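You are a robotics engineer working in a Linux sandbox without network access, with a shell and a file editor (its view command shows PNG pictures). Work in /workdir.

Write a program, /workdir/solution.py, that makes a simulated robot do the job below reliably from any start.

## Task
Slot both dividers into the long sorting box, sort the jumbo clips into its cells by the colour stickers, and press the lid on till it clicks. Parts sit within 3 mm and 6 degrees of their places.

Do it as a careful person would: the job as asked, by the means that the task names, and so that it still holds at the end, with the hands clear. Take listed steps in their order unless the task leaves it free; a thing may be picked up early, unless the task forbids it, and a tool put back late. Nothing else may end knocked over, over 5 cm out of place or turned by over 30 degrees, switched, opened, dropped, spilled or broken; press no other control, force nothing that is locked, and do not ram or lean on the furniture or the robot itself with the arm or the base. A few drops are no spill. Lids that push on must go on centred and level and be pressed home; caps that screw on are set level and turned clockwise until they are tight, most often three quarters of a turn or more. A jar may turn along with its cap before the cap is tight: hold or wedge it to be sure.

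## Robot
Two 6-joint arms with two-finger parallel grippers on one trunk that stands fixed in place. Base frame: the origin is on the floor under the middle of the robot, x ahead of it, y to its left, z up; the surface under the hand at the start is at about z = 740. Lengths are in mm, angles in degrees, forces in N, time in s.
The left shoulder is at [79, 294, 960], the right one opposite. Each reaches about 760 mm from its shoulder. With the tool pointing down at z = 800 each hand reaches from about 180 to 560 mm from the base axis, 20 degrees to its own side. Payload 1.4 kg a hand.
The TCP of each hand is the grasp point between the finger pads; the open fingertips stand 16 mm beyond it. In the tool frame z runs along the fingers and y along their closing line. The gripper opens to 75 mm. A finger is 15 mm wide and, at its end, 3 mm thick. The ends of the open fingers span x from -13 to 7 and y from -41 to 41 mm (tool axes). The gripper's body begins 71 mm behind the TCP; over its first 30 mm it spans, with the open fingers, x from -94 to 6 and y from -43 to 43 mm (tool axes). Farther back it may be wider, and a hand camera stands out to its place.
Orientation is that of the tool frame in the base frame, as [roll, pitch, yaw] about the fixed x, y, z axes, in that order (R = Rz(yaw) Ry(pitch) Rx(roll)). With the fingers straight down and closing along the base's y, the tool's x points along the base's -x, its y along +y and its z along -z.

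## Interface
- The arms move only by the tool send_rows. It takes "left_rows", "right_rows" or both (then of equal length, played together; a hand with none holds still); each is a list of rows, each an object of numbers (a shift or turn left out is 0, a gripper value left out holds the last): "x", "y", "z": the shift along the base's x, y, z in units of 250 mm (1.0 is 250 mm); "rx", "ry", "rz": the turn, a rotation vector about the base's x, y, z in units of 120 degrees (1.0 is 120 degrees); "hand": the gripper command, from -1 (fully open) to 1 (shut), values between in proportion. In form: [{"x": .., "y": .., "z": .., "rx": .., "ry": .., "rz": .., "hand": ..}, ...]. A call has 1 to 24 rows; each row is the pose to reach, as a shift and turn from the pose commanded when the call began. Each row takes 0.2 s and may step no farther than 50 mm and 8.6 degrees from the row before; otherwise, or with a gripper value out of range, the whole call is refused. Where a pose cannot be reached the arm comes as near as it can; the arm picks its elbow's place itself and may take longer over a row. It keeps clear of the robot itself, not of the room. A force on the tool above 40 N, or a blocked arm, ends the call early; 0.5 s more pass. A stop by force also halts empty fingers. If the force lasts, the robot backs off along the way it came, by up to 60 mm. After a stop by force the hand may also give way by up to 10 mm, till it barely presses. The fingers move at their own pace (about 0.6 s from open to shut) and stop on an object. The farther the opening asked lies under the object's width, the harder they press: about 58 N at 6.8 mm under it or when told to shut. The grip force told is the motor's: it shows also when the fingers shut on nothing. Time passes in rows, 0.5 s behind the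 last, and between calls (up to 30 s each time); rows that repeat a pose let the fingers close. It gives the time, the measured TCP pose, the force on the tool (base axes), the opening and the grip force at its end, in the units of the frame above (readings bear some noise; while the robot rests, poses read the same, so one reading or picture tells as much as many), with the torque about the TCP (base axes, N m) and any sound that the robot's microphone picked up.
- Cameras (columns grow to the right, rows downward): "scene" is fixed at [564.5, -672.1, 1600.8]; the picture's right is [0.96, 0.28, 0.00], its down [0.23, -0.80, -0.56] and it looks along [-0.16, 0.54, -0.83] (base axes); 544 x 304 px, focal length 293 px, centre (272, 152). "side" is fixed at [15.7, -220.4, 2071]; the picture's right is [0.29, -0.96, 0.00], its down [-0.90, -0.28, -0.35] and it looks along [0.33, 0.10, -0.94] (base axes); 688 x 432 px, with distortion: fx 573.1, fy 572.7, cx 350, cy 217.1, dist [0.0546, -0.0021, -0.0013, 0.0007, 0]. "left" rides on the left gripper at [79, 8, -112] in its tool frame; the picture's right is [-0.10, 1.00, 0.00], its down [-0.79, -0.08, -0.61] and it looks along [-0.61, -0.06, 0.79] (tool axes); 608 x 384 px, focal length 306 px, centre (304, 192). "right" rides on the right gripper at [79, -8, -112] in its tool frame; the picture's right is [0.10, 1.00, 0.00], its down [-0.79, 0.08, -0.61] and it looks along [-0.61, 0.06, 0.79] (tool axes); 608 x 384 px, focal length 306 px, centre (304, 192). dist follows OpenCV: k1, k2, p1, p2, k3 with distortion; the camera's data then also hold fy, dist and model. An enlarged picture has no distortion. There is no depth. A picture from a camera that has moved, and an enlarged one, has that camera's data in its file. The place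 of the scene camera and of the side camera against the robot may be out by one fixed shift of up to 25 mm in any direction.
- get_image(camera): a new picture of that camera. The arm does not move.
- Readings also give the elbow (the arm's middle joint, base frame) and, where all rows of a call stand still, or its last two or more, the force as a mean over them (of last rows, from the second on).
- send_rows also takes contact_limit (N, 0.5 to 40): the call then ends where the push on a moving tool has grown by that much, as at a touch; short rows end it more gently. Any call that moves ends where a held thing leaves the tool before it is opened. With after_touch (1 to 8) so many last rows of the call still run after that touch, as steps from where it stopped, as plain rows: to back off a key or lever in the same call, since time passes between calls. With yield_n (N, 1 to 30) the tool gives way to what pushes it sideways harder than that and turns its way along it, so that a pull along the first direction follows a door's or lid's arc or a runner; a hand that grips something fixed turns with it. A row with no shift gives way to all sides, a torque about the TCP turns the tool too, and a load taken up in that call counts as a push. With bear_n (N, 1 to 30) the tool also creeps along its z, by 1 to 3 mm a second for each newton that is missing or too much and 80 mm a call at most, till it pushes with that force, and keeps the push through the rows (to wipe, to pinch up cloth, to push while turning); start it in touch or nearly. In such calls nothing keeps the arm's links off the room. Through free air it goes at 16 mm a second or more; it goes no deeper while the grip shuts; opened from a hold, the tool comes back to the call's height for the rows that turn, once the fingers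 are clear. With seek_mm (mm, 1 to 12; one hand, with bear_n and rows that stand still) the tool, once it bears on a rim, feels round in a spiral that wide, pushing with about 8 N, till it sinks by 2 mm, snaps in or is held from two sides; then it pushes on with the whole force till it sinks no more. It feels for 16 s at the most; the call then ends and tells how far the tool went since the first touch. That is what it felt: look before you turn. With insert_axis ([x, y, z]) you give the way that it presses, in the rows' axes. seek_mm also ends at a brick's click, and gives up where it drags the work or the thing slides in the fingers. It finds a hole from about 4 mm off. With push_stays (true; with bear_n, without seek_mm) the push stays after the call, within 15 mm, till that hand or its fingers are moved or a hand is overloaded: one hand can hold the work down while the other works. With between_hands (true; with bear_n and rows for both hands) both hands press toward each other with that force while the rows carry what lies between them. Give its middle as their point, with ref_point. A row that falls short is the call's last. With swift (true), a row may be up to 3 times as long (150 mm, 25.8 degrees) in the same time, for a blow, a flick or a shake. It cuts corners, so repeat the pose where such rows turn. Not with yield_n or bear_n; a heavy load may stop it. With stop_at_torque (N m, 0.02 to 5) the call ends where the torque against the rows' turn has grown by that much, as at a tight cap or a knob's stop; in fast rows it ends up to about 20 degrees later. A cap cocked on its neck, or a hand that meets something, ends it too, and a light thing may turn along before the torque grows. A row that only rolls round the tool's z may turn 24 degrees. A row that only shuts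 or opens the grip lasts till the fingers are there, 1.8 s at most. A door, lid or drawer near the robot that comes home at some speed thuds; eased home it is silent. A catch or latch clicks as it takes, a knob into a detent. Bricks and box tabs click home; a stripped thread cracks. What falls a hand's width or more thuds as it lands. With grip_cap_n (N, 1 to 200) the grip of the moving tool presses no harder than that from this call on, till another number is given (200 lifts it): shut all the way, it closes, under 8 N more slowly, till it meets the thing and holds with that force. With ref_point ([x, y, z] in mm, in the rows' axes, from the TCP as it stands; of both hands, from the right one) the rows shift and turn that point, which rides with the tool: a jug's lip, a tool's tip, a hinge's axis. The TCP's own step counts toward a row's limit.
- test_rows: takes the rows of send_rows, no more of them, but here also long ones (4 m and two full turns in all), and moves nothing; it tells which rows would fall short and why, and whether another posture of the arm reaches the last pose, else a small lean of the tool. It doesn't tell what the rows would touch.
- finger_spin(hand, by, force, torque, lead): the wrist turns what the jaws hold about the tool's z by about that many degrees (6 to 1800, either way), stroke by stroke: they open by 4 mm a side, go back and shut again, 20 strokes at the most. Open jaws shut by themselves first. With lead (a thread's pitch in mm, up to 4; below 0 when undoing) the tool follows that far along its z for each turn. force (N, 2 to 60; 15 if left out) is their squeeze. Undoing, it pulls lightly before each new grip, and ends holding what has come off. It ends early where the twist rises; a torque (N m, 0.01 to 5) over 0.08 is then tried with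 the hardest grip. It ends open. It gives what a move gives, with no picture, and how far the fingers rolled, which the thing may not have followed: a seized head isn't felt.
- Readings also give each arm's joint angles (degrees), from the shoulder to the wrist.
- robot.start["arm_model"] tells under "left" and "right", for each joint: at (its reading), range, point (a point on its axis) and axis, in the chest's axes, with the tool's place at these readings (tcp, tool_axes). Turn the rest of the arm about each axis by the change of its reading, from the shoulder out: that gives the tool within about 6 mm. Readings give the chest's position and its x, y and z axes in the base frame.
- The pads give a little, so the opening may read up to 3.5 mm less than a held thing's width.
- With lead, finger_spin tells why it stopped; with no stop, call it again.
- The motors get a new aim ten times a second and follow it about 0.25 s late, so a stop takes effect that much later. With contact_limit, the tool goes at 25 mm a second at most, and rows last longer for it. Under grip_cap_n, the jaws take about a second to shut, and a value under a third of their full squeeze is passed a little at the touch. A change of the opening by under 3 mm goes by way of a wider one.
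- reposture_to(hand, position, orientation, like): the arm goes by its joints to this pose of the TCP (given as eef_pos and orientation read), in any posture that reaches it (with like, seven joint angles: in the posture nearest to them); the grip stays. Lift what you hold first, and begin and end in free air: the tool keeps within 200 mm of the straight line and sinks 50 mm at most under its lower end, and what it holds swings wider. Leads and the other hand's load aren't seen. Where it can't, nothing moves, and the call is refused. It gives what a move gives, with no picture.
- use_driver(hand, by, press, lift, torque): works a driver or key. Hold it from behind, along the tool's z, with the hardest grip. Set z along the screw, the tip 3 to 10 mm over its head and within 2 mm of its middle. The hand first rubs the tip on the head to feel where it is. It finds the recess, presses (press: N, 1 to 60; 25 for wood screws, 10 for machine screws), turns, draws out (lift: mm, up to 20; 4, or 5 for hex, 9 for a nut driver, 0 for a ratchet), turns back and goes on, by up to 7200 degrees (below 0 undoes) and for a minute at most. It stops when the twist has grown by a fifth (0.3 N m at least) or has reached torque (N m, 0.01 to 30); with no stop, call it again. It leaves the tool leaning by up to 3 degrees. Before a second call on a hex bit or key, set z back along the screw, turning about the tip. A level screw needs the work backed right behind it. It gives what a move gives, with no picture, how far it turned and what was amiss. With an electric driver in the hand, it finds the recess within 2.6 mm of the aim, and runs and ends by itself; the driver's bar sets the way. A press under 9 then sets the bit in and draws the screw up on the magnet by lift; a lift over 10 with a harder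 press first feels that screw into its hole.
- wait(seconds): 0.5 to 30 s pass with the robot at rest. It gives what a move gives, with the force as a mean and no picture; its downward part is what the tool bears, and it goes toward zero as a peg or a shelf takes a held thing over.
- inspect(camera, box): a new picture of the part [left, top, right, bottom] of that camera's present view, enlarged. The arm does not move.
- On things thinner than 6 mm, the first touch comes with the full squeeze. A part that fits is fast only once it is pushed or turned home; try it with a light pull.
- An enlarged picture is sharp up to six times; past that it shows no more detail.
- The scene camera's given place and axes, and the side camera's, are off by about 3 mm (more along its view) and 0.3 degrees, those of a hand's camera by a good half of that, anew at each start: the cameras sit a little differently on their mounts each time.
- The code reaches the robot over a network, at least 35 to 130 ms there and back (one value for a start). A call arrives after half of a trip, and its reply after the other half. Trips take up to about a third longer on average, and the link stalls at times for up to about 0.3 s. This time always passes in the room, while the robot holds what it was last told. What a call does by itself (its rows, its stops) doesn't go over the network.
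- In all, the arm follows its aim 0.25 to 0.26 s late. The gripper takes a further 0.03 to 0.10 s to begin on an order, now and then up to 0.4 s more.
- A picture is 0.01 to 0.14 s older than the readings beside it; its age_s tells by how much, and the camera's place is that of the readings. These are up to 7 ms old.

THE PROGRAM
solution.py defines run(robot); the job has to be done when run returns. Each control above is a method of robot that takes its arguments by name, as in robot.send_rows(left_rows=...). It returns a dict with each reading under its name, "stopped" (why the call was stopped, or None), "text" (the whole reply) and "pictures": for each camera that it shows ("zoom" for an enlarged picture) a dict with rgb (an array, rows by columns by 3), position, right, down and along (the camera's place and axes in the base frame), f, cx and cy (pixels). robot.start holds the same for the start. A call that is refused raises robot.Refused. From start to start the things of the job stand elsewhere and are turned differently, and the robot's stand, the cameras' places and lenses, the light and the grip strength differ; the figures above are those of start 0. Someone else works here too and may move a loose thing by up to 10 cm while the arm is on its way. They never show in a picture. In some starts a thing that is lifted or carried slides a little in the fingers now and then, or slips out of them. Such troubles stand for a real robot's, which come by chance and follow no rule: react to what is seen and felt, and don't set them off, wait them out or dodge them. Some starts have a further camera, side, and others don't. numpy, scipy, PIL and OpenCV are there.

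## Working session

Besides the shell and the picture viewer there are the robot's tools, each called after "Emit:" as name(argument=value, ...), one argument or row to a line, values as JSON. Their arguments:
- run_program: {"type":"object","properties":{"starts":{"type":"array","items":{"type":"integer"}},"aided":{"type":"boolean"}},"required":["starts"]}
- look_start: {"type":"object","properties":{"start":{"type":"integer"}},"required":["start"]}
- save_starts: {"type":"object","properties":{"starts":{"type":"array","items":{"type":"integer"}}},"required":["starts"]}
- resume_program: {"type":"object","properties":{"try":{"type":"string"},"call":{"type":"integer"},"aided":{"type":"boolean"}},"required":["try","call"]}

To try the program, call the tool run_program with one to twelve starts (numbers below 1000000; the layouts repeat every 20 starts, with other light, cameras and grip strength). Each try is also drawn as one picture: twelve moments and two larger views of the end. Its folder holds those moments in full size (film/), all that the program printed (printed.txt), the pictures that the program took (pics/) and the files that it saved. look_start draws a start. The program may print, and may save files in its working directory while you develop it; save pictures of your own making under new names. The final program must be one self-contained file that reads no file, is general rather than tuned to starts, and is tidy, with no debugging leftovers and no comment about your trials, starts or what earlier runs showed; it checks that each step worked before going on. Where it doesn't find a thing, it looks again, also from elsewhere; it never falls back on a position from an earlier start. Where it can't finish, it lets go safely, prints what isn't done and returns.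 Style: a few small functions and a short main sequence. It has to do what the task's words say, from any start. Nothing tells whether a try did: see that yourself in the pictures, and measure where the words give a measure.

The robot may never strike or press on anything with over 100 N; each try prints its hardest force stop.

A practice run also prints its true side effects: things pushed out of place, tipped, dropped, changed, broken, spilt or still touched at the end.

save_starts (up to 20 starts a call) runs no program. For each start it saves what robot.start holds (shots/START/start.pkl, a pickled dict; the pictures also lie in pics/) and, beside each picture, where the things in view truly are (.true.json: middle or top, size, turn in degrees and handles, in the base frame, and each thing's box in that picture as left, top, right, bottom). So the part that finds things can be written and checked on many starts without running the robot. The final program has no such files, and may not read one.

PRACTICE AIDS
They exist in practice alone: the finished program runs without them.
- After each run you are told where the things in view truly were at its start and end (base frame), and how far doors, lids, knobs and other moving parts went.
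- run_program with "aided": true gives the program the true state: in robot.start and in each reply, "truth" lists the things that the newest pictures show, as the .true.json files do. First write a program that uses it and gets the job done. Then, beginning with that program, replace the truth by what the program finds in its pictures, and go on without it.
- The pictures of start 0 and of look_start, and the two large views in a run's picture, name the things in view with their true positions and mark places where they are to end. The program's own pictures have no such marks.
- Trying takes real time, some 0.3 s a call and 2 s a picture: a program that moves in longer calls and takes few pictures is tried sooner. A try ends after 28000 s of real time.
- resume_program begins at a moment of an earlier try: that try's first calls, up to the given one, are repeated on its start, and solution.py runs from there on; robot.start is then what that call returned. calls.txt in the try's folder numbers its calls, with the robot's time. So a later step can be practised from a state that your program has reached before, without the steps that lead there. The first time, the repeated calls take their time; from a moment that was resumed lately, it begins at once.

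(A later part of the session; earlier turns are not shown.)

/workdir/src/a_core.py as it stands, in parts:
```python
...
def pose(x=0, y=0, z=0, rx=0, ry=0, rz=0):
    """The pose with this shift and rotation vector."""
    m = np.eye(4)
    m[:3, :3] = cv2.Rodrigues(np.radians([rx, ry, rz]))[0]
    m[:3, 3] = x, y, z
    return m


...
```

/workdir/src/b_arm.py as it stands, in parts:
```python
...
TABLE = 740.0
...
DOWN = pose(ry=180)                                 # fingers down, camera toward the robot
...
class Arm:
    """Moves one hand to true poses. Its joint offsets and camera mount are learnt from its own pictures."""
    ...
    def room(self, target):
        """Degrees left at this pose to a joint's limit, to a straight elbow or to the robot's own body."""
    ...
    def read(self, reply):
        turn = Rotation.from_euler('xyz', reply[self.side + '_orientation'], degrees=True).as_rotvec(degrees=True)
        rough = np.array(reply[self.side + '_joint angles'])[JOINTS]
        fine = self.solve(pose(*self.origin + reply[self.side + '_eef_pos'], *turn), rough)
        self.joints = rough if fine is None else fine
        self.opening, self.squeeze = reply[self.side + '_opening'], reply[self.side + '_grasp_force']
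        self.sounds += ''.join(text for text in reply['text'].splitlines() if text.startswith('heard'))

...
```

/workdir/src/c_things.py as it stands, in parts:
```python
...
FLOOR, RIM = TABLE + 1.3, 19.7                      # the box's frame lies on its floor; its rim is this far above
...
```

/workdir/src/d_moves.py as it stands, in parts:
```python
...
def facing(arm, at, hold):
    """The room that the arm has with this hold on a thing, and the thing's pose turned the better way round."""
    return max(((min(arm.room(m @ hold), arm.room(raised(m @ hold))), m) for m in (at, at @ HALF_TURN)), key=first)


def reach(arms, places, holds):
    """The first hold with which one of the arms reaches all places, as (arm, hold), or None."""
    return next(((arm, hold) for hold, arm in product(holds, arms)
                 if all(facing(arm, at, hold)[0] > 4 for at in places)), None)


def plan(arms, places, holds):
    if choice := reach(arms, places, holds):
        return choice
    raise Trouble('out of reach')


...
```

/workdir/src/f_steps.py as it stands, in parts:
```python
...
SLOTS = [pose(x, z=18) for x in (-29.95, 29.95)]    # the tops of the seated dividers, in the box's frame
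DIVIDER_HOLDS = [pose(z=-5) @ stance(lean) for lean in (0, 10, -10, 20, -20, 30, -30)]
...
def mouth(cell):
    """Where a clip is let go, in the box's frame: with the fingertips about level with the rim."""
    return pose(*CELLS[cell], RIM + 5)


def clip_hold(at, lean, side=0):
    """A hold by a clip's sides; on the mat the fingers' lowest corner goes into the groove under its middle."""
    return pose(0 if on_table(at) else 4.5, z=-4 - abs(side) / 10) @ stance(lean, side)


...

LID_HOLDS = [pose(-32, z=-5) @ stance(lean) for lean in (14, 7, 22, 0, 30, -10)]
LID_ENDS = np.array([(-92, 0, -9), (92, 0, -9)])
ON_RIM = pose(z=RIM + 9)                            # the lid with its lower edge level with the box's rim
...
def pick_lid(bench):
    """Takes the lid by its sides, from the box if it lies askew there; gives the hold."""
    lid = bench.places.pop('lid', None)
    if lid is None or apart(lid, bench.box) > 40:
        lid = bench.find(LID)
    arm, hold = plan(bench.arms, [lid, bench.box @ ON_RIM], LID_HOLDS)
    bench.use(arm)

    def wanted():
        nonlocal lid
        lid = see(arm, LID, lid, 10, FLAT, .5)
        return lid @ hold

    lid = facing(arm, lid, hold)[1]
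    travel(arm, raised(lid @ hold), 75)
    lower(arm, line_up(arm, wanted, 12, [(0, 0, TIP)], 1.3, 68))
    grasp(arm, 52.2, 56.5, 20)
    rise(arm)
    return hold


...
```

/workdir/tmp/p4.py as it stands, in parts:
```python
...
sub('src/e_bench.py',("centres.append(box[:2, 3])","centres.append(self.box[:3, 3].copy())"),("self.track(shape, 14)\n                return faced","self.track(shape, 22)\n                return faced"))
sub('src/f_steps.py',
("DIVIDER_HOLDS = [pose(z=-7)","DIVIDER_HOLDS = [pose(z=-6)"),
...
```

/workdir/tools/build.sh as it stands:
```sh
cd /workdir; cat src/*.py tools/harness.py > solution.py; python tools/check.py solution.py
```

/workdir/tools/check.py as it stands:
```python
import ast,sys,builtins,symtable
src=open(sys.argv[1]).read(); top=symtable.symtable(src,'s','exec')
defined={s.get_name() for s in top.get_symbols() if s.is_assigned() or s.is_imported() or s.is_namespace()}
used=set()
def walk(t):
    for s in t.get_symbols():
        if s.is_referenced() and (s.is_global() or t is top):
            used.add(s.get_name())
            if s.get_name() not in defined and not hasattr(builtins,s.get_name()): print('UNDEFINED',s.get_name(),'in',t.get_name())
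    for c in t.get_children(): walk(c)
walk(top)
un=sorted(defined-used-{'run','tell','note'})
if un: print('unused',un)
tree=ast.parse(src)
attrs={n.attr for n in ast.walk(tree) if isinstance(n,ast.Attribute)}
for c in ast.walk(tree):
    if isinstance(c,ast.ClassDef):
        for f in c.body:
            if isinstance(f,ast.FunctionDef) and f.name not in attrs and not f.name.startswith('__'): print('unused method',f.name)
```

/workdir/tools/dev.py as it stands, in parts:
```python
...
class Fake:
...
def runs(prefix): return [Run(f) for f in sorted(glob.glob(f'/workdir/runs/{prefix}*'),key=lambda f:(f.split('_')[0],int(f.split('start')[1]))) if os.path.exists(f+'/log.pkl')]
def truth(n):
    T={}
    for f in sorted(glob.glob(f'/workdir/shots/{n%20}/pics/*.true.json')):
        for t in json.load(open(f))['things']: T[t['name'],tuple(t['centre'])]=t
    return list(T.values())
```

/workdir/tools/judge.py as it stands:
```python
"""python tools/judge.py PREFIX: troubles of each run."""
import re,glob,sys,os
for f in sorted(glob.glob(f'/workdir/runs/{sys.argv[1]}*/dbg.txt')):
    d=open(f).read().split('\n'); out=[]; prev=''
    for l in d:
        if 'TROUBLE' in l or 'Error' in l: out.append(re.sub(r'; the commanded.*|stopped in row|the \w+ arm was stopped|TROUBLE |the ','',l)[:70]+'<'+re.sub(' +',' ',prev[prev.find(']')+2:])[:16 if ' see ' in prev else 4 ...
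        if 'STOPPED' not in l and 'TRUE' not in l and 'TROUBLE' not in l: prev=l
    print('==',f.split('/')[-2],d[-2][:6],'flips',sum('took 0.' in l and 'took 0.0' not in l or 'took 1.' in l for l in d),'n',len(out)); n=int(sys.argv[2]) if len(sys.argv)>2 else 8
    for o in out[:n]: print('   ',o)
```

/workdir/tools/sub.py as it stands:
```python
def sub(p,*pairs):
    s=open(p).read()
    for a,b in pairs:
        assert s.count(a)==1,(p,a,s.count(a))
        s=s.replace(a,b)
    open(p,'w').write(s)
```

```bash
cd /workdir && cat > tmp/q.py <<'E'
exec(open('/workdir/tools/dev.py').read())
for n in range(20):
    arms=[Arm(Fake(n),s) for s in ('right','left')]
    T={t['name']:t for t in truth(n)}
    b=[t for k,t in T.items() if k.endswith('sorting box')][0]; l=[t for k,t in T.items() if k.endswith('box lid') and 'long' in k][0]
    box=pose(*b['centre'][:2],FLOOR,rz=b['yaw']); lid=pose(*l['centre'][:2],TABLE+9,rz=l['yaw'])
    out=[]
    for dz in (0,-12):
        seat=box@ON_RIM@pose(z=dz)
        arm,hold=plan(arms,[lid,seat],LID_HOLDS)
        out.append((arm.side,[i for i,h in enumerate(LID_HOLDS) if h is hold][0],round(facing(arm,lid,hold)[0],1),round(facing(arm,seat,hold)[0],1),round(facing(arm,box@ON_RIM@pose(z=-30),pose(32,z=-1)@hold)[0],1)))
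    print(n,box[:2,3],b['yaw'],lid[:2,3],out, [round(facing(arm,seat,h)[0],1) for h in LID_HOLDS])
E
python tmp/q.py | sed 's/np.float64//g' | cut -c1-230
```

```text
0 [ 424. -113.] 176.0 [ 480. -456.] [('right', 0, (16.3), (22.3), (20.2)), ('right', 0, (16.3), (22.3), (20.2))] [(22.3), (20.2), (24.4), (18.0), (26.5), (14.5)]
1 [ 510. -255.] 34.0 [ 469. -531.] [('right', 0, (12.7), (19.0), (16.5)), ('right', 0, (12.7), (19.0), (16.5))] [(19.0), (16.5), (21.5), (13.7), (23.8), (8.7)]
2 [ 273. -147.] 52.0 [ 273. -483.] [('right', 0, (24.3), (8.9), (11.6)), ('right', 0, (24.3), (5.3), (11.6))] [(5.3), (13.7), (-2.7), (17.8), (-6.7), (21.3)]
3 [284. -70.] 33.0 [ 373. -367.] [('right', 1, (25.6), (11.3), (11.3)), ('right', 1, (25.6), (6.3), (11.3))] [(-3.8), (6.3), (-15.6), (16.1), (-20.0), (21.8)]
4 [ 443. -108.] 155.0 [ 605. -381.] [('right', 0, (8.6), (19.8), (18.2)), ('right', 0, (8.6), (19.8), (18.2))] [(19.8), (18.2), (21.3), (16.5), (22.7), (13.7)]
5 [ 424. -188.] 3.0 [ 519. -404.] [('right', 0, (12.9), (24.8), (22.6)), ('right', 0, (12.9), (24.8), (22.6))] [(24.8), (22.6), (27.1), (20.3), (29.4), (16.8)]
6 [ 516. -179.] -137.0 [ 577. -385.] [('right', 0, (6.4), (17.3), (14.5)), ('right', 0, (6.4), (17.3), (14.5))] [(17.3), (14.6), (20.0), (11.4), (22.4), (4.5)]
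7 [ 367. -241.] 25.0 [ 380. -427.] [('right', 0, (24.9), (29.1), (27.2)), ('right', 0, (24.9), (27.5), (27.2))] [(27.5), (27.2), (19.0), (25.3), (13.4), (22.5)]
8 [ 337. -246.] -16.0 [ 407. -437.] [('right', 0, (22.3), (12.8), (22.1)), ('right', 0, (22.3), (9.7), (22.1))] [(9.7), (19.9), (-0.4), (27.4), (-6.4), (24.9)]
9 [403. -57.] 85.0 [ 405. -313.] [('right', 0, (24.6), (20.5), (18.9)), ('right', 0, (24.6), (20.5), (18.9))] [(20.5), (18.9), (22.1), (17.2), (23.5), (14.4)]
10 [374. -93.] -17.0 [ 586. -441.] [('right', 0, (9.6), (23.8), (22.4)), ('right', 0, (9.6), (23.8), (22.4))] [(23.8), (22.4), (18.4), (21.0), (12.6), (18.7)]
11 [ 449. -132.] 109.0 [ 457. -361.] [('right', 0, (19.3), (17.6), (17.7)), ('right', 0, (19.3), (17.6), (17.7))] [(17.6), (17.7), (17.4), (17.7), (17.0), (17.9)]
12 [ 414. -110.] -27.0 [ 406. -394.] [('right', 0, (26.0), (21.6), (20.4)), ('right', 0, (26.0), (21.6), (20.4))] [(21.6), (20.4), (22.9), (19.0), (24.0), (16.7)]
13 [ 425. -176.] 160.0 [ 420. -545.] [('right', 0, (19.3), (23.7), (22.0)), ('right', 0, (19.3), (23.7), (22.0))] [(23.7), (22.0), (25.5), (20.1), (27.2), (17.2)]
14 [ 457. -159.] -86.0 [ 514. -436.] [('right', 0, (15.1), (18.7), (18.2)), ('right', 0, (15.1), (18.7), (18.2))] [(18.7), (18.2), (19.1), (17.5), (19.4), (18.1)]
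15 [ 518. -157.] 2.0 [ 543. -464.] [('right', 0, (11.8), (16.9), (13.8)), ('right', 0, (11.8), (16.9), (13.8))] [(16.9), (13.9), (20.0), (10.1), (22.7), (-45.4)]
16 [ 468. -142.] -104.0 [ 468. -456.] [('right', 0, (20.5), (18.8), (17.3)), ('right', 0, (20.5), (18.8), (17.3))] [(18.8), (17.3), (20.3), (15.7), (21.6), (12.9)]
17 [ 339. -100.] -33.0 [ 363. -403.] [('right', 0, (26.5), (21.5), (24.4)), ('right', 0, (26.5), (19.1), (24.4))] [(19.1), (24.4), (10.7), (23.7), (5.5), (22.5)]
18 [ 507. -144.] -70.0 [ 518. -396.] [('right', 0, (14.6), (12.1), (12.4)), ('right', 0, (14.6), (12.1), (12.4))] [(12.1), (12.4), (11.6), (12.5), (10.8), (12.4)]
19 [ 328. -114.] 171.0 [ 393. -299.] [('right', 0, (23.3), (8.0), (16.3)), ('right', 0, (23.3), (4.2), (16.3))] [(4.2), (14.9), (-6.7), (24.6), (-13.0), (22.4)]
```

```bash
cd /workdir && cat > tmp/e.py <<'E'
import sys; sys.path.insert(0,'tools')
from sub import sub
sub('src/f_steps.py',
("for lean in (14, 7, 22, 0, 30, -10)]","for lean in (14, 7, 22, 3, 0, 30, -10)]"),
("plan(bench.arms, [lid, bench.box @ ON_RIM], LID_HOLDS)","plan(bench.arms, [lid, bench.box @ ON_RIM @ pose(z=-12)], LID_HOLDS)"))
E
python tmp/e.py; sh tools/build.sh
```

```text
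unused ['_sys']
```

Emit:
run_program(
  starts=[263,143,283,279,282,268],
  aided=true,
)

```text
start 263: the program ran to its end; ended at 711 s after 555 calls; force stops 0; side effects: none; picture: runs/043_start263/film.png
truly, at the start (base frame, mm): long sorting box middle [284.0, -70.0, 750.0], turned 33.0 degrees; box divider middle [254.0, -196.0, 755.0], turned -89.0 degrees; box divider middle [255.0, -246.0, 755.0], turned -89.0 degrees; jumbo clip middle [202.0, 201.0, 751.0], turned -94.0 degrees; jumbo clip middle [204.0, 117.0, 751.0], turned 76.0 degrees; jumbo clip middle [248.0, 199.0, 751.0], turned -86.0 degrees; jumbo clip middle [249.0, 115.0, 751.0], turned 107.0 degrees; jumbo clip middle [291.0, 197.0, 751.0], turned -78.0 degrees; jumbo clip middle [291.0, 114.0, 751.0], turned 77.0 degrees; jumbo clip middle [336.0, 196.0, 751.0], turned 92.0 degrees; jumbo clip middle [339.0, 115.0, 751.0], turned -99.0 degrees; jumbo clip middle [384.0, 197.0, 751.0], turned -99.0 degrees; jumbo clip middle [382.0, 112.0, 751.0], turned -99.0 degrees; long box lid middle [373.0, -367.0, 744.0], turned -108.0 degrees; ribbed sorting mat middle [293.0, 156.0, 745.0], turned -90.0 degrees; slotted block middle [254.0, -220.0, 747.0], turned -89.0 degrees
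truly, at the end (base frame, mm): long sorting box middle [285.0, -70.0, 750.0], turned 33.0 degrees; box divider middle [309.0, -54.0, 751.0], turned 34.0 degrees; box divider middle [259.0, -86.0, 751.0], turned 33.0 degrees; jumbo clip middle [344.0, -51.0, 744.0], turned 34.0 degrees; jumbo clip middle [236.0, -110.0, 744.0], turned 35.0 degrees; jumbo clip middle [281.0, -59.0, 744.0], turned -149.0 degrees; jumbo clip middle [291.0, -81.0, 743.0], turned 35.0 degrees; jumbo clip middle [333.0, -28.0, 744.0], turned -146.0 degrees; jumbo clip middle [337.0, -47.0, 743.0], turned 34.0 degrees; jumbo clip middle [289.0, -83.0, 744.0], turned 29.0 degrees; jumbo clip middle [280.0, -59.0, 743.0], turned -146.0 degrees; jumbo clip middle [242.0, -117.0, 743.0], turned 34.0 degrees; jumbo clip middle [326.0, -24.0, 743.0], turned 34.0 degrees; long box lid middle [285.0, -70.0, 758.0], turned -147.0 degrees; slotted block middle [254.0, -220.0, 747.0], turned -89.0 degrees; ribbed sorting mat middle [322.0, 156.0, 745.0], turned -91.0 degrees
The dividers are in, the clips are sorted and the lid has clicked on.

start 143: the program ran to its end; ended at 691 s after 533 calls; force stops 0; side effects: none; picture: runs/043_start143/film.png
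truly, at the start (base frame, mm): long sorting box middle [284.0, -70.0, 750.0], turned 33.0 degrees; box divider middle [254.0, -196.0, 755.0], turned -89.0 degrees; box divider middle [255.0, -246.0, 755.0], turned -89.0 degrees; jumbo clip middle [202.0, 201.0, 751.0], turned -94.0 degrees; jumbo clip middle [204.0, 117.0, 751.0], turned 76.0 degrees; jumbo clip middle [248.0, 199.0, 751.0], turned -86.0 degrees; jumbo clip middle [249.0, 115.0, 751.0], turned 107.0 degrees; jumbo clip middle [291.0, 197.0, 751.0], turned -78.0 degrees; jumbo clip middle [291.0, 114.0, 751.0], turned 77.0 degrees; jumbo clip middle [336.0, 196.0, 751.0], turned 92.0 degrees; jumbo clip middle [339.0, 115.0, 751.0], turned -99.0 degrees; jumbo clip middle [384.0, 197.0, 751.0], turned -99.0 degrees; jumbo clip middle [382.0, 112.0, 751.0], turned -99.0 degrees; long box lid middle [373.0, -367.0, 744.0], turned -108.0 degrees; ribbed sorting mat middle [293.0, 156.0, 745.0], turned -90.0 degrees; slotted block middle [254.0, -220.0, 747.0], turned -89.0 degrees
truly, at the end (base frame, mm): long sorting box middle [289.0, -75.0, 750.0], turned 32.0 degrees; box divider middle [314.0, -59.0, 751.0], turned 31.0 degrees; box divider middle [264.0, -91.0, 751.0], turned 32.0 degrees; jumbo clip middle [347.0, -54.0, 744.0], turned -148.0 degrees; jumbo clip middle [243.0, -117.0, 744.0], turned 40.0 degrees; jumbo clip middle [285.0, -68.0, 744.0], turned -146.0 degrees; jumbo clip middle [295.0, -85.0, 743.0], turned 16.0 degrees; jumbo clip middle [330.0, -28.0, 744.0], turned -151.0 degrees; jumbo clip middle [346.0, -55.0, 743.0], turned 41.0 degrees; jumbo clip middle [297.0, -84.0, 744.0], turned 35.0 degrees; jumbo clip middle [278.0, -63.0, 743.0], turned 34.0 degrees; jumbo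 clip middle [241.0, -115.0, 743.0], turned 29.0 degrees; jumbo clip middle [333.0, -38.0, 743.0], turned -153.0 degrees; long box lid middle [289.0, -75.0, 758.0], turned -148.0 degrees; slotted block middle [254.0, -220.0, 747.0], turned -88.0 degrees; ribbed sorting mat middle [326.0, 155.0, 745.0], turned -91.0 degrees
The dividers are in, the clips are sorted and the lid has clicked on.

start 283: the program ran to its end; ended at 67 s after 65 calls; force stops 0; side effects: none; picture: runs/043_start283/film.png
truly, at the start (base frame, mm): long sorting box middle [284.0, -70.0, 750.0], turned 33.0 degrees; box divider middle [254.0, -196.0, 755.0], turned -89.0 degrees; box divider middle [255.0, -246.0, 755.0], turned -89.0 degrees; jumbo clip middle [202.0, 201.0, 751.0], turned -94.0 degrees; jumbo clip middle [204.0, 117.0, 751.0], turned 76.0 degrees; jumbo clip middle [248.0, 199.0, 751.0], turned -86.0 degrees; jumbo clip middle [249.0, 115.0, 751.0], turned 107.0 degrees; jumbo clip middle [291.0, 197.0, 751.0], turned -78.0 degrees; jumbo clip middle [291.0, 114.0, 751.0], turned 77.0 degrees; jumbo clip middle [336.0, 196.0, 751.0], turned 92.0 degrees; jumbo clip middle [339.0, 115.0, 751.0], turned -99.0 degrees; jumbo clip middle [384.0, 197.0, 751.0], turned -99.0 degrees; jumbo clip middle [382.0, 112.0, 751.0], turned -99.0 degrees; long box lid middle [373.0, -367.0, 744.0], turned -108.0 degrees; ribbed sorting mat middle [293.0, 156.0, 745.0], turned -90.0 degrees; slotted block middle [254.0, -220.0, 747.0], turned -89.0 degrees
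truly, at the end (base frame, mm): long sorting box middle [234.0, -131.0, 750.0], turned 33.0 degrees; box divider middle [254.0, -196.0, 755.0], turned -89.0 degrees; box divider middle [255.0, -246.0, 755.0], turned -89.0 degrees; jumbo clip middle [202.0, 201.0, 751.0], turned -94.0 degrees; jumbo clip middle [204.0, 117.0, 751.0], turned 76.0 degrees; jumbo clip middle [248.0, 199.0, 751.0], turned -86.0 degrees; jumbo clip middle [249.0, 115.0, 751.0], turned 107.0 degrees; jumbo clip middle [291.0, 197.0, 751.0], turned -78.0 degrees; jumbo clip middle [291.0, 114.0, 751.0], turned 77.0 degrees; jumbo clip middle [336.0, 196.0, 751.0], turned 92.0 degrees; jumbo clip middle [339.0, 115.0, 751.0], turned -99.0 degrees; jumbo clip middle [384.0, 197.0, 751.0], turned -99.0 degrees; jumbo clip middle [382.0, 112.0, 751.0], turned -99.0 degrees; long box lid middle [373.0, -367.0, 744.0], turned -108.0 degrees; slotted block middle [254.0, -220.0, 747.0], turned -89.0 degrees; ribbed sorting mat middle [293.0, 156.0, 745.0], turned -90.0 degrees
Not done: finding the box, first divider, second divider, clips, lid (the right arm cannot reach [ 207. -122.  825.]).

start 279: the program ran to its end; ended at 608 s after 474 calls; force stops 0; side effects: none; picture: runs/043_start279/film.png
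truly, at the start (base frame, mm): long sorting box middle [328.0, -114.0, 750.0], turned 171.0 degrees; box divider middle [265.0, -274.0, 755.0], turned -66.0 degrees; box divider middle [285.0, -320.0, 755.0], turned -66.0 degrees; jumbo clip middle [255.0, 170.0, 751.0], turned -88.0 degrees; jumbo clip middle [267.0, 86.0, 751.0], turned 83.0 degrees; jumbo clip middle [302.0, 173.0, 751.0], turned -79.0 degrees; jumbo clip middle [312.0, 90.0, 751.0], turned 113.0 degrees; jumbo clip middle [344.0, 176.0, 751.0], turned -72.0 degrees; jumbo clip middle [354.0, 93.0, 751.0], turned 83.0 degrees; jumbo clip middle [389.0, 180.0, 751.0], turned 98.0 degrees; jumbo clip middle [401.0, 100.0, 751.0], turned -93.0 degrees; jumbo clip middle [437.0, 186.0, 751.0], turned -92.0 degrees; jumbo clip middle [444.0, 101.0, 751.0], turned -92.0 degrees; long box lid middle [393.0, -299.0, 744.0], turned 89.0 degrees; ribbed sorting mat middle [351.0, 135.0, 745.0], turned -84.0 degrees; slotted block middle [275.0, -296.0, 747.0], turned -66.0 degrees
truly, at the end (base frame, mm): long sorting box middle [328.0, -110.0, 750.0], turned 170.0 degrees; box divider middle [299.0, -105.0, 751.0], turned -11.0 degrees; box divider middle [358.0, -116.0, 751.0], turned -10.0 degrees; jumbo clip middle [273.0, -89.0, 744.0], turned -6.0 degrees; jumbo clip middle [388.0, -108.0, 743.0], turned -10.0 degrees; jumbo clip middle [325.0, -123.0, 744.0], turned -13.0 degrees; jumbo clip middle [329.0, -99.0, 743.0], turned -10.0 degrees; jumbo clip middle [267.0, -113.0, 743.0], turned -9.0 degrees; jumbo clip middle [275.0, -90.0, 743.0], turned -24.0 degrees; jumbo clip middle [329.0, -99.0, 744.0], turned 171.0 degrees; jumbo clip middle [324.0, -124.0, 743.0], turned -10.0 degrees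; jumbo clip middle [388.0, -109.0, 744.0], turned -9.0 degrees; jumbo clip middle [267.0, -114.0, 744.0], turned -11.0 degrees; long box lid middle [328.0, -110.0, 758.0], turned -10.0 degrees; slotted block middle [274.0, -296.0, 747.0], turned -66.0 degrees; ribbed sorting mat middle [351.0, 135.0, 745.0], turned -84.0 degrees
The dividers are in, the clips are sorted and the lid has clicked on.

start 282: the program ran to its end; ended at 725 s after 547 calls; force stops 0; side effects: none; picture: runs/043_start282/film.png
truly, at the start (base frame, mm): long sorting box middle [273.0, -147.0, 750.0], turned 52.0 degrees; box divider middle [315.0, -279.0, 755.0], turned -85.0 degrees; box divider middle [319.0, -329.0, 755.0], turned -85.0 degrees; jumbo clip middle [204.0, 121.0, 751.0], turned -96.0 degrees; jumbo clip middle [203.0, 37.0, 751.0], turned 74.0 degrees; jumbo clip middle [251.0, 118.0, 751.0], turned -88.0 degrees; jumbo clip middle [249.0, 34.0, 751.0], turned 105.0 degrees; jumbo clip middle [293.0, 114.0, 751.0], turned -80.0 degrees; jumbo clip middle [291.0, 31.0, 751.0], turned 75.0 degrees; jumbo clip middle [339.0, 111.0, 751.0], turned 89.0 degrees; jumbo clip middle [339.0, 31.0, 751.0], turned -101.0 degrees; jumbo clip middle [386.0, 110.0, 751.0], turned -101.0 degrees; jumbo clip middle [381.0, 26.0, 751.0], turned -101.0 degrees; long box lid middle [273.0, -483.0, 744.0], turned 86.0 degrees; ribbed sorting mat middle [294.0, 73.0, 745.0], turned -92.0 degrees; slotted block middle [317.0, -304.0, 747.0], turned -85.0 degrees
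truly, at the end (base frame, mm): long sorting box middle [273.0, -144.0, 750.0], turned 52.0 degrees; box divider middle [291.0, -121.0, 751.0], turned -128.0 degrees; box divider middle [255.0, -168.0, 751.0], turned 53.0 degrees; jumbo clip middle [315.0, -103.0, 744.0], turned -123.0 degrees; jumbo clip middle [243.0, -199.0, 744.0], turned 55.0 degrees; jumbo clip middle [259.0, -136.0, 744.0], turned -130.0 degrees; jumbo clip middle [282.0, -153.0, 743.0], turned 54.0 degrees; jumbo clip middle [301.0, -88.0, 744.0], turned -127.0 degrees; jumbo clip middle [317.0, -105.0, 743.0], turned 52.0 degrees; jumbo clip middle [284.0, -151.0, 744.0], turned 56.0 degrees; jumbo clip middle [262.0, -138.0, 743.0], turned -129.0 degrees; jumbo clip middle [247.0, -200.0, 743.0], turned -126.0 degrees; jumbo clip middle [299.0, -91.0, 743.0], turned -127.0 degrees; long box lid middle [273.0, -144.0, 758.0], turned -128.0 degrees; slotted block middle [317.0, -304.0, 747.0], turned -85.0 degrees; inner lead USB-A plug middle [570.0, -682.0, 754.0], turned 90.0 degrees
The dividers are in, the clips are sorted and the lid has clicked on.

start 268: the program ran to its end; ended at 613 s after 454 calls; force stops 0; side effects: none; picture: runs/043_start268/film.png
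truly, at the start (base frame, mm): long sorting box middle [337.0, -246.0, 750.0], turned -16.0 degrees; box divider middle [308.0, -413.0, 755.0], turned -108.0 degrees; box divider middle [293.0, -461.0, 755.0], turned -108.0 degrees; jumbo clip middle [266.0, 5.0, 751.0], turned -88.0 degrees; jumbo clip middle [277.0, -79.0, 751.0], turned 82.0 degrees; jumbo clip middle [313.0, 8.0, 751.0], turned -80.0 degrees; jumbo clip middle [322.0, -76.0, 751.0], turned 113.0 degrees; jumbo clip middle [355.0, 10.0, 751.0], turned -72.0 degrees; jumbo clip middle [364.0, -72.0, 751.0], turned 83.0 degrees; jumbo clip middle [400.0, 14.0, 751.0], turned 98.0 degrees; jumbo clip middle [412.0, -66.0, 751.0], turned -93.0 degrees; jumbo clip middle [447.0, 20.0, 751.0], turned -93.0 degrees; jumbo clip middle [455.0, -64.0, 751.0], turned -93.0 degrees; long box lid middle [407.0, -437.0, 744.0], turned -100.0 degrees; slotted block middle [301.0, -437.0, 747.0], turned -108.0 degrees; ribbed sorting mat middle [361.0, -30.0, 745.0], turned -84.0 degrees
truly, at the end (base frame, mm): long sorting box middle [337.0, -250.0, 750.0], turned -16.0 degrees; box divider middle [365.0, -259.0, 751.0], turned 164.0 degrees; box divider middle [308.0, -242.0, 751.0], turned -16.0 degrees; jumbo clip middle [391.0, -278.0, 743.0], turned 165.0 degrees; jumbo clip middle [276.0, -240.0, 743.0], turned -16.0 degrees; jumbo clip middle [339.0, -241.0, 743.0], turned 166.0 degrees; jumbo clip middle [331.0, -262.0, 743.0], turned 0.0 degrees; jumbo clip middle [402.0, -252.0, 743.0], turned 166.0 degrees; jumbo clip middle [390.0, -285.0, 744.0], turned -16.0 degrees; jumbo clip middle [334.0, -263.0, 744.0], turned -15.0 degrees; jumbo clip middle [339.0, -245.0, 744.0], turned 164.0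 degrees; jumbo clip middle [275.0, -247.0, 744.0], turned 164.0 degrees; jumbo clip middle [396.0, -259.0, 744.0], turned 165.0 degrees; long box lid middle [337.0, -250.0, 758.0], turned -16.0 degrees; slotted block middle [301.0, -436.0, 747.0], turned -108.0 degrees; sorting chart middle [612.0, -345.0, 873.0], turned -89.0 degrees
The dividers are in, the clips are sorted and the lid has clicked on.
```

```bash
cd /workdir; python tools/judge.py 043 | cut -c1-200; cat runs/043_start283/dbg.txt | cut -c1-200; cat > tmp/q.py <<'E'
exec(open('/workdir/tools/dev.py').read())
n=0
for pre in ('015','018','019','020','021','022','023','042','043'):
  for rr in runs(pre):
    last={}; n+=1
    for c,l in enumerate(rr.log):
        T=l[2].get('truth')
        if not T: continue
        T=T['things'] if isinstance(T,dict) else T
        for t in T:
            if t['name'] in ('long sorting box','ribbed sorting mat','slotted block') or t['name']=='long box lid' and c<350:
                p=np.array(t['centre'])
                if t['name'] in last and norm(p-last[t['name']][1])>20: print(rr.name,t['name'],last[t['name']],c,p)
                last[t['name']]=(c,p)
print(n)
E
python tmp/q.py | cut -c1-200
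```

```text
== 043_start143 [529]  flips 4 n 0
== 043_start263 [551]  flips 2 n 0
== 043_start268 [450]  flips 3 n 0
== 043_start279 [470]  flips 0 n 0
== 043_start282 [543]  flips 1 n 0
== 043_start283 [59] r flips 0 n 2
    [37] calibrate box is not where it was<see box 0.55 [-1
    [49] calibrate right arm cannot reach [ 212. -119.  825.]<residual 1.60
[26] find box 0.93 [281.93 -74.55 741.68   0.3    1.85  34.42]
[30] see box 0.94 [-1.41 -0.42 -0.61  0.89  1.8  -0.11] 741.08
[30] residual 0.57
[34] see box 0.98 [-3.01  1.67 -3.74 -0.37 -0.46 -0.03] 737.58
[34] residual 1.72
[37] see box 0.55 [-11.93 -24.67   4.21  -0.25   1.15   0.29] 744.85
[37] TROUBLE calibrate the box is not where it was
[40] find box 0.78 [ 240.6  -136.25  743.48   -0.17    0.46   33.3 ]
[42] find box 0.86 [ 242.42 -135.09  742.46    0.11    0.15   33.77]
[46] see box 0.91 [-2.93 -0.59 -1.57  0.22  0.45 -0.44] 740.89
[46] residual 0.62
[49] see box 0.99 [-2.1   1.41 -2.14 -0.42 -0.39 -0.04] 739.18
[49] residual 1.60
[49] TROUBLE calibrate the right arm cannot reach [ 212. -119.  825.]
[52] find box 0.87 [ 243.16 -132.36  742.35    0.3     0.15   33.27]
[56] see box 0.87 [ 0.45 -0.65  0.16  0.31  0.05 -0.03] 742.51
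[56] residual 0.65
[59] see box 1.00 [-4.2   0.73 -3.63 -0.42 -0.2  -0.34] 737.69
[59] residual 1.77
018_start137 slotted block (64, array([ 216., -265.,  747.])) 65 [ 239. -233.  747.]
019_start142 ribbed sorting mat (393, array([294.,  74., 745.])) 394 [316.  73. 745.]
019_start143 ribbed sorting mat (379, array([293., 157., 745.])) 380 [316. 156. 745.]
019_start146 long sorting box (216, array([ 518., -176.,  750.])) 217 [ 511. -178.  774.]
019_start146 long sorting box (220, array([ 508., -178.,  778.])) 221 [505.   0. 775.]
019_start146 long sorting box (224, array([499.,  -2., 777.])) 225 [432. 103. 774.]
019_start146 long sorting box (228, array([432., 103., 783.])) 229 [476.  92. 775.]
019_start146 long sorting box (232, array([475.,  90., 780.])) 233 [553.  -7. 768.]
019_start146 long sorting box (236, array([548., -11., 776.])) 237 [524.  74. 781.]
019_start146 long sorting box (240, array([519.,  76., 779.])) 241 [595.   1. 784.]
019_start146 ribbed sorting mat (240, array([503.,  49., 745.])) 241 [531.  -5. 745.]
019_start146 long sorting box (244, array([594.,   0., 784.])) 245 [588.  -4. 809.]
019_start146 long sorting box (245, array([588.,  -4., 809.])) 246 [ 303. -469.  903.]
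019_start146 long sorting box (246, array([ 303., -469.,  903.])) 247 [ 227. -476.  921.]
019_start146 long sorting box (258, array([ 225., -477.,  921.])) 259 [ 416. -202.  915.]
019_start146 long sorting box (260, array([ 416., -202.,  915.])) 261 [ 424. -176.  932.]
019_start146 long sorting box (262, array([ 424., -176.,  933.])) 263 [ 415. -207.  913.]
019_start146 long sorting box (264, array([ 415., -207.,  913.])) 265 [ 427. -180.  934.]
019_start146 long sorting box (266, array([ 427., -180.,  934.])) 267 [ 415. -207.  914.]
019_start146 long sorting box (268, array([ 415., -207.,  914.])) 269 [ 427. -180.  934.]
019_start146 long sorting box (270, array([ 427., -180.,  934.])) 271 [193.  43. 982.]
019_start146 long sorting box (272, array([193.,  43., 982.])) 273 [283.   5. 999.]
019_start146 long sorting box (274, array([283.,   5., 999.])) 275 [321. -50. 978.]
019_start146 long sorting box (276, array([321., -50., 978.])) 277 [225.  -5. 952.]
019_start146 long sorting box (278, array([225.,  -5., 952.])) 279 [ 218. -143.  951.]
019_start146 long sorting box (280, array([ 218., -143.,  951.])) 281 [ 367. -147.  959.]
019_start146 long sorting box (282, array([ 367., -146.,  960.])) 283 [ 386. -278.  950.]
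019_start146 long sorting box (284, array([ 386., -278.,  950.])) 285 [ 376. -416.  960.]
019_start146 long sorting box (286, array([ 377., -416.,  960.])) 287 [ 222. -411.  950.]
019_start146 long sorting box (288, array([ 222., -411.,  950.])) 289 [ 210. -279.  951.]
019_start146 long sorting box (291, array([ 211., -279.,  946.])) 292 [ 226. -477.  916.]
019_start146 long sorting box (302, array([ 228., -479.,  915.])) 303 [236.  17. 973.]
019_start146 long sorting box (303, array([236.,  17., 973.])) 304 [209.  38. 977.]
019_start146 long sorting box (305, array([209.,  38., 977.])) 306 [295.  -7. 995.]
019_start146 long sorting box (307, array([295.,  -7., 995.])) 308 [332. -67. 976.]
019_start146 long sorting box (309, array([332., -67., 976.])) 310 [237. -15. 951.]
019_start146 long sorting box (311, array([236., -15., 951.])) 312 [ 231. -157.  949.]
019_start146 long sorting box (313, array([ 230., -158.,  949.])) 314 [ 370. -162.  957.]
019_start146 long sorting box (315, array([ 371., -162.,  958.])) 316 [ 385. -296.  951.]
019_start146 long sorting box (317, array([ 385., -296.,  951.])) 318 [ 370. -430.  958.]
019_start146 long sorting box (319, array([ 370., -430.,  959.])) 320 [ 209. -423.  949.]
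019_start146 long sorting box (321, array([ 209., -423.,  949.])) 322 [ 216. -299.  950.]
019_start146 long sorting box (324, array([ 218., -299.,  946.])) 325 [ 228. -475.  916.]
020_start161 long sorting box (574, array([ 505., -241.,  750.])) 575 [ 507. -241.  780.]
020_start161 long sorting box (575, array([ 507., -241.,  780.])) 576 [ 377. -242.  909.]
020_start161 long sorting box (581, array([ 374., -248.,  911.])) 582 [ 361. -210.  907.]
020_start161 long sorting box (583, array([ 361., -210.,  907.])) 584 [ 374. -247.  909.]
020_start161 long sorting box (585, array([ 374., -247.,  909.])) 586 [ 372. -206.  911.]
020_start161 long sorting box (587, array([ 372., -206.,  911.])) 588 [168.  12. 983.]
020_start161 long sorting box (589, array([168.,  12., 983.])) 590 [253. -17. 991.]
020_start161 long sorting box (591, array([253., -17., 991.])) 592 [287. -60. 975.]
020_start161 long sorting box (593, array([287., -60., 976.])) 594 [192. -32. 960.]
020_start161 long sorting box (595, array([192., -32., 960.])) 596 [ 185. -157.  963.]
020_start161 long sorting box (597, array([ 185., -157.,  963.])) 598 [ 330. -146.  968.]
020_start161 long sorting box (599, array([ 330., -146.,  968.])) 600 [ 357. -259.  963.]
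020_start161 long sorting box (601, array([ 357., -259.,  963.])) 602 [ 357. -380.  965.]
020_start161 long sorting box (603, array([ 357., -380.,  965.])) 604 [ 213. -369.  961.]
020_start161 long sorting box (605, array([ 213., -369.,  961.])) 606 [ 186. -258.  961.]
020_start161 long sorting box (607, array([ 186., -258.,  961.])) 608 [ 305. -277.  902.]
020_start161 long sorting box (611, array([ 295., -280.,  903.])) 612 [ 182. -158.  906.]
020_start161 long sorting box (615, array([ 177., -169.,  903.])) 616 [170.   3. 965.]
020_start161 long sorting box (617, array([169.,   4., 965.])) 618 [253. -23. 980.]
020_start161 long sorting box (619, array([253., -23., 980.])) 620 [287. -72. 966.]
020_start161 long sorting box (621, array([287., -72., 966.])) 622 [198. -40. 954.]
020_start161 long sorting box (623, array([198., -40., 954.])) 624 [ 184. -166.  954.]
020_start161 long sorting box (625, array([ 184., -166.,  954.])) 626 [ 329. -154.  957.]
020_start161 long sorting box (627, array([ 329., -154.,  957.])) 628 [ 348. -266.  954.]
020_start161 long sorting box (629, array([ 348., -266.,  954.])) 630 [ 344. -386.  958.]
020_start161 long sorting box (631, array([ 344., -386.,  958.])) 632 [ 201. -373.  954.]
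020_start161 long sorting box (633, array([ 201., -373.,  954.])) 634 [ 212. -264.  959.]
020_start161 long sorting box (636, array([ 212., -264.,  959.])) 637 [ 160. -432.  930.]
020_start162 ribbed sorting mat (408, array([294.,  73., 745.])) 409 [316.  72. 745.]
020_start162 ribbed sorting mat (410, array([316.,  72., 745.])) 411 [339.  71. 745.]
020_start166 ribbed sorting mat (439, array([489.,  51., 745.])) 440 [468.  53. 745.]
020_start178 long sorting box (462, array([ 494., -149.,  750.])) 463 [ 482. -130.  750.]
021_start183 ribbed sorting mat (408, array([293., 156., 745.])) 409 [315. 154. 745.]
021_start197 slotted block (65, array([ 216., -265.,  747.])) 66 [ 238. -233.  747.]
022_start206 ribbed sorting mat (428, array([488.,  51., 745.])) 429 [468.  53. 745.]
023_start237 slotted block (65, array([ 217., -265.,  747.])) 66 [ 235. -235.  747.]
042_start262 ribbed sorting mat (416, array([294.,  73., 745.])) 417 [318.  73. 745.]
042_start263 ribbed sorting mat (407, array([312., 158., 745.])) 408 [334. 157. 745.]
042_start266 ribbed sorting mat (445, array([489.,  50., 745.])) 446 [464.  52. 745.]
043_start263 ribbed sorting mat (398, array([293., 156., 745.])) 399 [314. 156. 745.]
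043_start282 ribbed sorting mat (398, array([293.,  73., 745.])) 399 [313.  71. 745.]
043_start282 ribbed sorting mat (400, array([313.,  71., 745.])) 401 [339.  68. 745.]
043_start283 long sorting box (34, array([284., -70., 750.])) 35 [ 234. -131.  750.]
83
```

View /workdir/runs/043_start283/film.png

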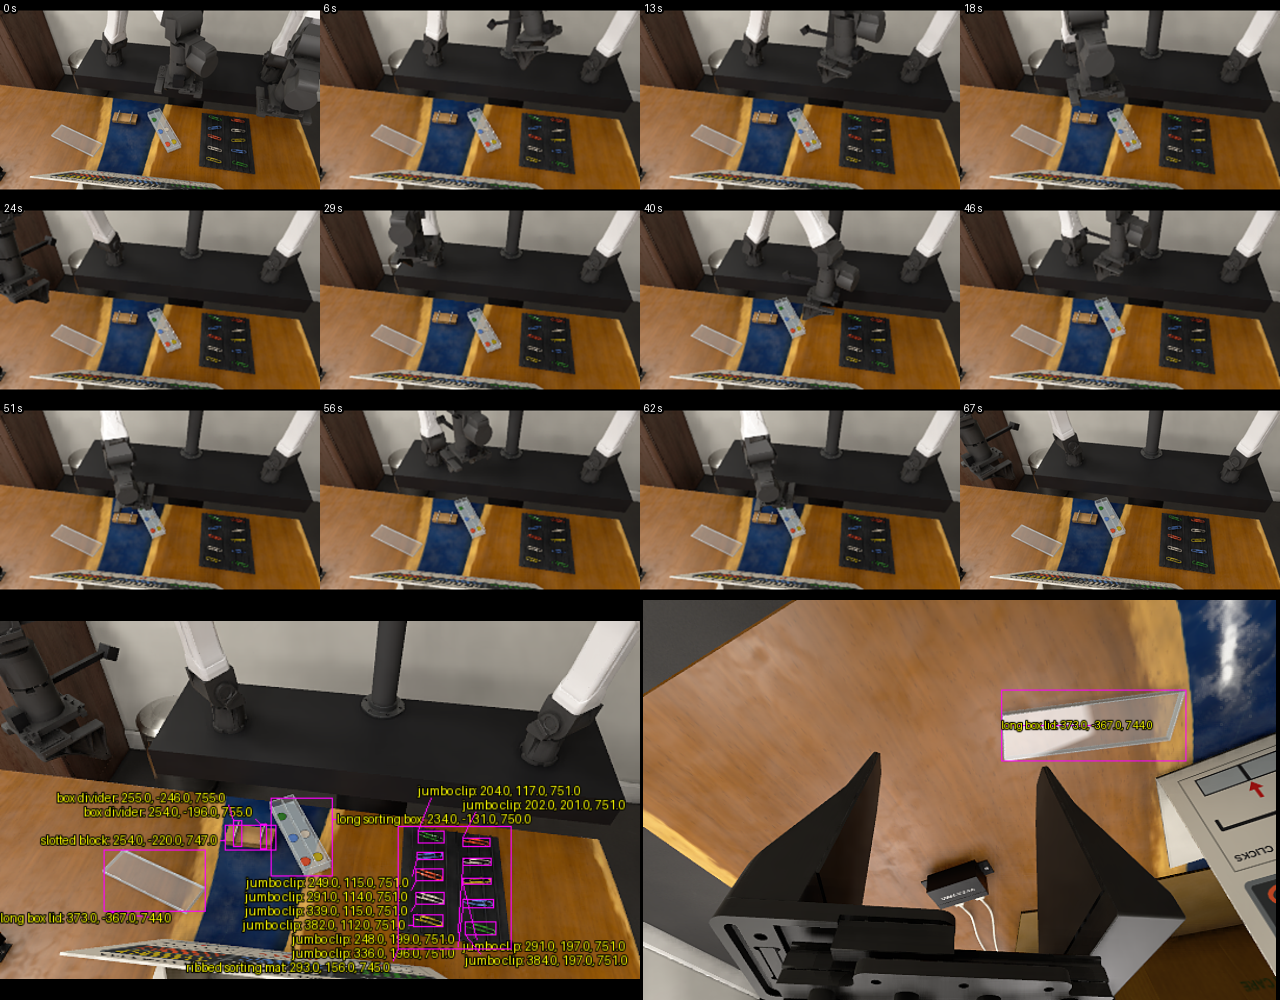

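```bash
cd /workdir && cat > tmp/feas2.py <<'E'
exec(open('/workdir/tools/dev.py').read())
from multiprocessing import Pool
import collections
def rect(c,yaw,l,w): return ((c[0],c[1]),(l,w),yaw)
def hit(a,b): return cv2.rotatedRectangleIntersection(a,b)[0]>0
class B: pass
def look_pose(arm,spot,height,roll):
    offset = spot[:2, 3] - arm.points[0, :2]
    out = np.clip(norm(offset) - .43 * height, 70, 430 - height / 2)
    slant = np.degrees(np.arctan2(norm(offset) - out, height))
    camera = pose(*arm.points[0, :2], TABLE + height, rz=np.degrees(np.arctan2(offset[1], offset[0]))) @ pose(out)
    return camera @ pose(ry=-slant) @ pose(rz=roll) @ pose(ry=21) @ DOWN @ pose(*-arm.mount[:3, 3])
def one(n):
    arms=[Arm(Fake(n),s) for s in ('right','left')]
    TT=truth(n); T={t['name']:t for t in TT}
    b=T['long sorting box']; l=T['long box lid']; m=T['ribbed sorting mat']; k=T['slotted block']
    lid=pose(*l['centre'][:2],TABLE+9,rz=l['yaw']); block=pose(*k['centre'][:2],TABLE+14,rz=k['yaw'])
    res=[]
    for a in range(0,360,30):
        c=np.array(b['centre'][:2])+80*np.array([np.cos(np.radians(a)),np.sin(np.radians(a))])
        R=rect(c,b['yaw'],180,52)
        if any(hit(R,o) for o in (rect(l['centre'],l['yaw'],184,55),rect(m['centre'],m['yaw'],180,230),rect(k['centre'],k['yaw'],90,40))): continue
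        box=pose(*c,FLOOR,rz=b['yaw']); bad=[]
        for arm in arms:
            for h,r in ((300,0),(330,0),(220,-40),(200,40)):
                if arm.room(look_pose(arm,box,h,r))<0: bad.append(f'look{arm.side[0]}{h}')
        stands=[block@pose(x, z=10) for x in (-25, 25) if reach(arms, [block @ pose(x)], DIVIDER_HOLDS)]
        for s in SLOTS:
            if not reach(arms,[box@s]+stands,DIVIDER_HOLDS): bad.append('div')
        for cell in range(5):
            if not reach(arms,[box@mouth(cell)],[clip_hold(pose(z=750),x) for x in (20,14,28,7)]): bad.append('cell%d'%cell+('' if reach(arms,[box@mouth(cell)],[clip_hold(pose(z=750),x,s) for x in (20,14,28,7,0,35,-7) for s in (0,8,-8)]) else '!'))
        if not reach(arms,[lid,box@ON_RIM@pose(z=-12)],LID_HOLDS): bad.append('lid')
        res.append((n,a,c.round(),b['yaw'],bad))
    return res
if __name__=='__main__':
    R=sum(Pool(6).map(one,range(20)),[])
    print(len(R),sum(bool(r[-1]) for r in R),sum(any(not x.startswith('look') for x in r[-1]) for r in R))
    for r in R:
        if r[-1]: print(*r)
E
OMP_NUM_THREADS=1 python tmp/feas2.py
```

```text
multiprocessing.pool.RemoteTraceback: 
"""
Traceback (most recent call last):
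  File "/workdir/tmp/feas2.py", line 16, in one
    b=T['long sorting box']; l=T['long box lid']; m=T['ribbed sorting mat']; k=T['slotted block']
                                                    ~^^^^^^^^^^^^^^^^^^^^^^
KeyError: 'ribbed sorting mat'
"""

The above exception was the direct cause of the following exception:

Traceback (most recent call last):
  File "/workdir/tmp/feas2.py", line 36, in <module>
    R=sum(Pool(6).map(one,range(20)),[])
          ~~~~~~~~~~~^^^^^^^^^^^^^^^
KeyError: 'ribbed sorting mat'
```

```bash
cd /workdir && python - <<'E'
import sys; sys.path.insert(0,'tools')
from sub import sub
sub('tmp/feas2.py',("m=T['ribbed sorting mat']; k=T['slotted block']","""cl=[t['centre'] for t in TT if t['name']=='jumbo clip']; dv=[t for t in TT if t['name']=='box divider']
    m=T.get('ribbed sorting mat',dict(centre=np.mean(cl,0),yaw=-90)); k=T.get('slotted block',dict(centre=np.mean([d['centre'] for d in dv],0),yaw=dv[0]['yaw']))"""))
E
OMP_NUM_THREADS=1 python tmp/feas2.py
```

```text
163 23 21
2 150 [ 204. -107.] 52.0 ['lookr200', 'lookl220', 'div', 'cell0!', 'cell1', 'cell2!', 'lid']
2 180 [ 193. -147.] 52.0 ['lookr200', 'lookl220', 'div', 'cell0!', 'cell1!', 'cell2!', 'cell4', 'lid']
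2 210 [ 204. -187.] 52.0 ['lookr200', 'lookl220', 'div', 'cell0!', 'cell1', 'cell2!', 'lid']
2 240 [ 233. -216.] 52.0 ['lookr200', 'cell0!', 'cell2', 'lid']
3 150 [215. -30.] 33.0 ['lookr200', 'lookl220', 'cell0!', 'cell2', 'lid']
3 180 [204. -70.] 33.0 ['lookr200', 'lookl220', 'div', 'cell0!', 'cell1', 'cell2', 'lid']
3 210 [ 215. -110.] 33.0 ['lookr200', 'lookl220', 'cell0!', 'cell2', 'lid']
6 0 [ 596. -179.] -137.0 ['cell0']
6 30 [ 585. -139.] -137.0 ['cell0']
8 180 [ 257. -246.] -16.0 ['cell0']
10 150 [305. -53.] -17.0 ['lid']
10 180 [294. -93.] -17.0 ['lid']
15 0 [ 598. -157.] 2.0 ['cell3', 'cell4']
15 30 [ 587. -117.] 2.0 ['cell3', 'cell4']
15 60 [558. -88.] 2.0 ['cell4']
17 180 [ 259. -100.] -33.0 ['lookr200', 'lookl220', 'cell0']
17 210 [ 270. -140.] -33.0 ['lookl220', 'cell0']
18 0 [ 587. -144.] -70.0 ['div', 'div', 'cell0', 'cell1', 'cell2!', 'cell3', 'cell4!', 'lid']
18 30 [ 576. -104.] -70.0 ['div', 'div', 'cell0', 'cell1', 'cell2!', 'cell3', 'cell4!', 'lid']
18 330 [ 576. -184.] -70.0 ['div', 'div', 'cell2', 'cell4', 'lid']
19 150 [259. -74.] 171.0 ['lookr200', 'lookl220']
19 180 [ 248. -114.] 171.0 ['lookr200', 'lookl220', 'cell3', 'cell4']
19 210 [ 259. -154.] 171.0 ['lookr200', 'lookl220']
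```

```bash
cd /workdir && cat > tmp/q.py <<'E'
exec(open('/workdir/tools/dev.py').read())
n=0
for pre in ('015','017','018','019','020','021','022','023','042','043'):
  for rr in runs(pre):
    if rr.name in('019_start146','020_start161'): continue
    n+=1; T0=truth(int(rr.name.split('start')[1])); said=set(); box=[t for t in T0 if t['name']=='long sorting box'][0]['centre']
    for c,l in enumerate(rr.log):
        T=l[2].get('truth')
        if not T: continue
        T=T['things'] if isinstance(T,dict) else T
        for t in T:
            if t['name']=='long sorting box': box=t['centre']
            if t['name'] in ('jumbo clip','box divider','long box lid'):
                p=np.array(t['centre'])
                d=min(norm(p[:2]-u['centre'][:2]) for u in T0 if u['name']==t['name'])
                hands=min(norm(p-l[2][s+'_eef_pos']) for s in('left','right')) if 'left_eef_pos' in l[2] else 0
                key=(t['name'],tuple((p/15).round()))
                if d>48 and p[2]<757 and norm(p[:2]-box[:2])>(95 if t['name']!='long box lid' else 20) and hands>50 and key not in said:
                    said.add(key); print(rr.name,c,t['name'],p,t['yaw'],round(d),round(hands))
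print(n)
E
python tmp/q.py | cut -c1-200 | head -40
```

```text
015_start104 568 long box lid [ 608. -456.  744.] -19.0 75 86
017_start12 171 jumbo clip [ 86.  85. 144.] -140.0 220 659
017_start102 267 jumbo clip [455. 100. 741.] 16.0 70 85
017_start108 398 jumbo clip [ 291. -150.  755.] 95.0 72 191
017_start108 401 jumbo clip [ 331. -130.  751.] 117.0 55 144
017_start108 401 jumbo clip [ 372. -131.  751.] 83.0 60 157
017_start108 401 jumbo clip [ 400. -125.  751.] -56.0 60 166
017_start108 401 jumbo clip [ 458. -122.  751.] -93.0 58 202
021_start196 636 long box lid [ 416. -284.  755.] 23.0 180 94
022_start209 189 jumbo clip [354.  60. 741.] 149.0 97 81
023_start220 529 long box lid [ 418. -421.  744.] -101.0 71 100
85
```

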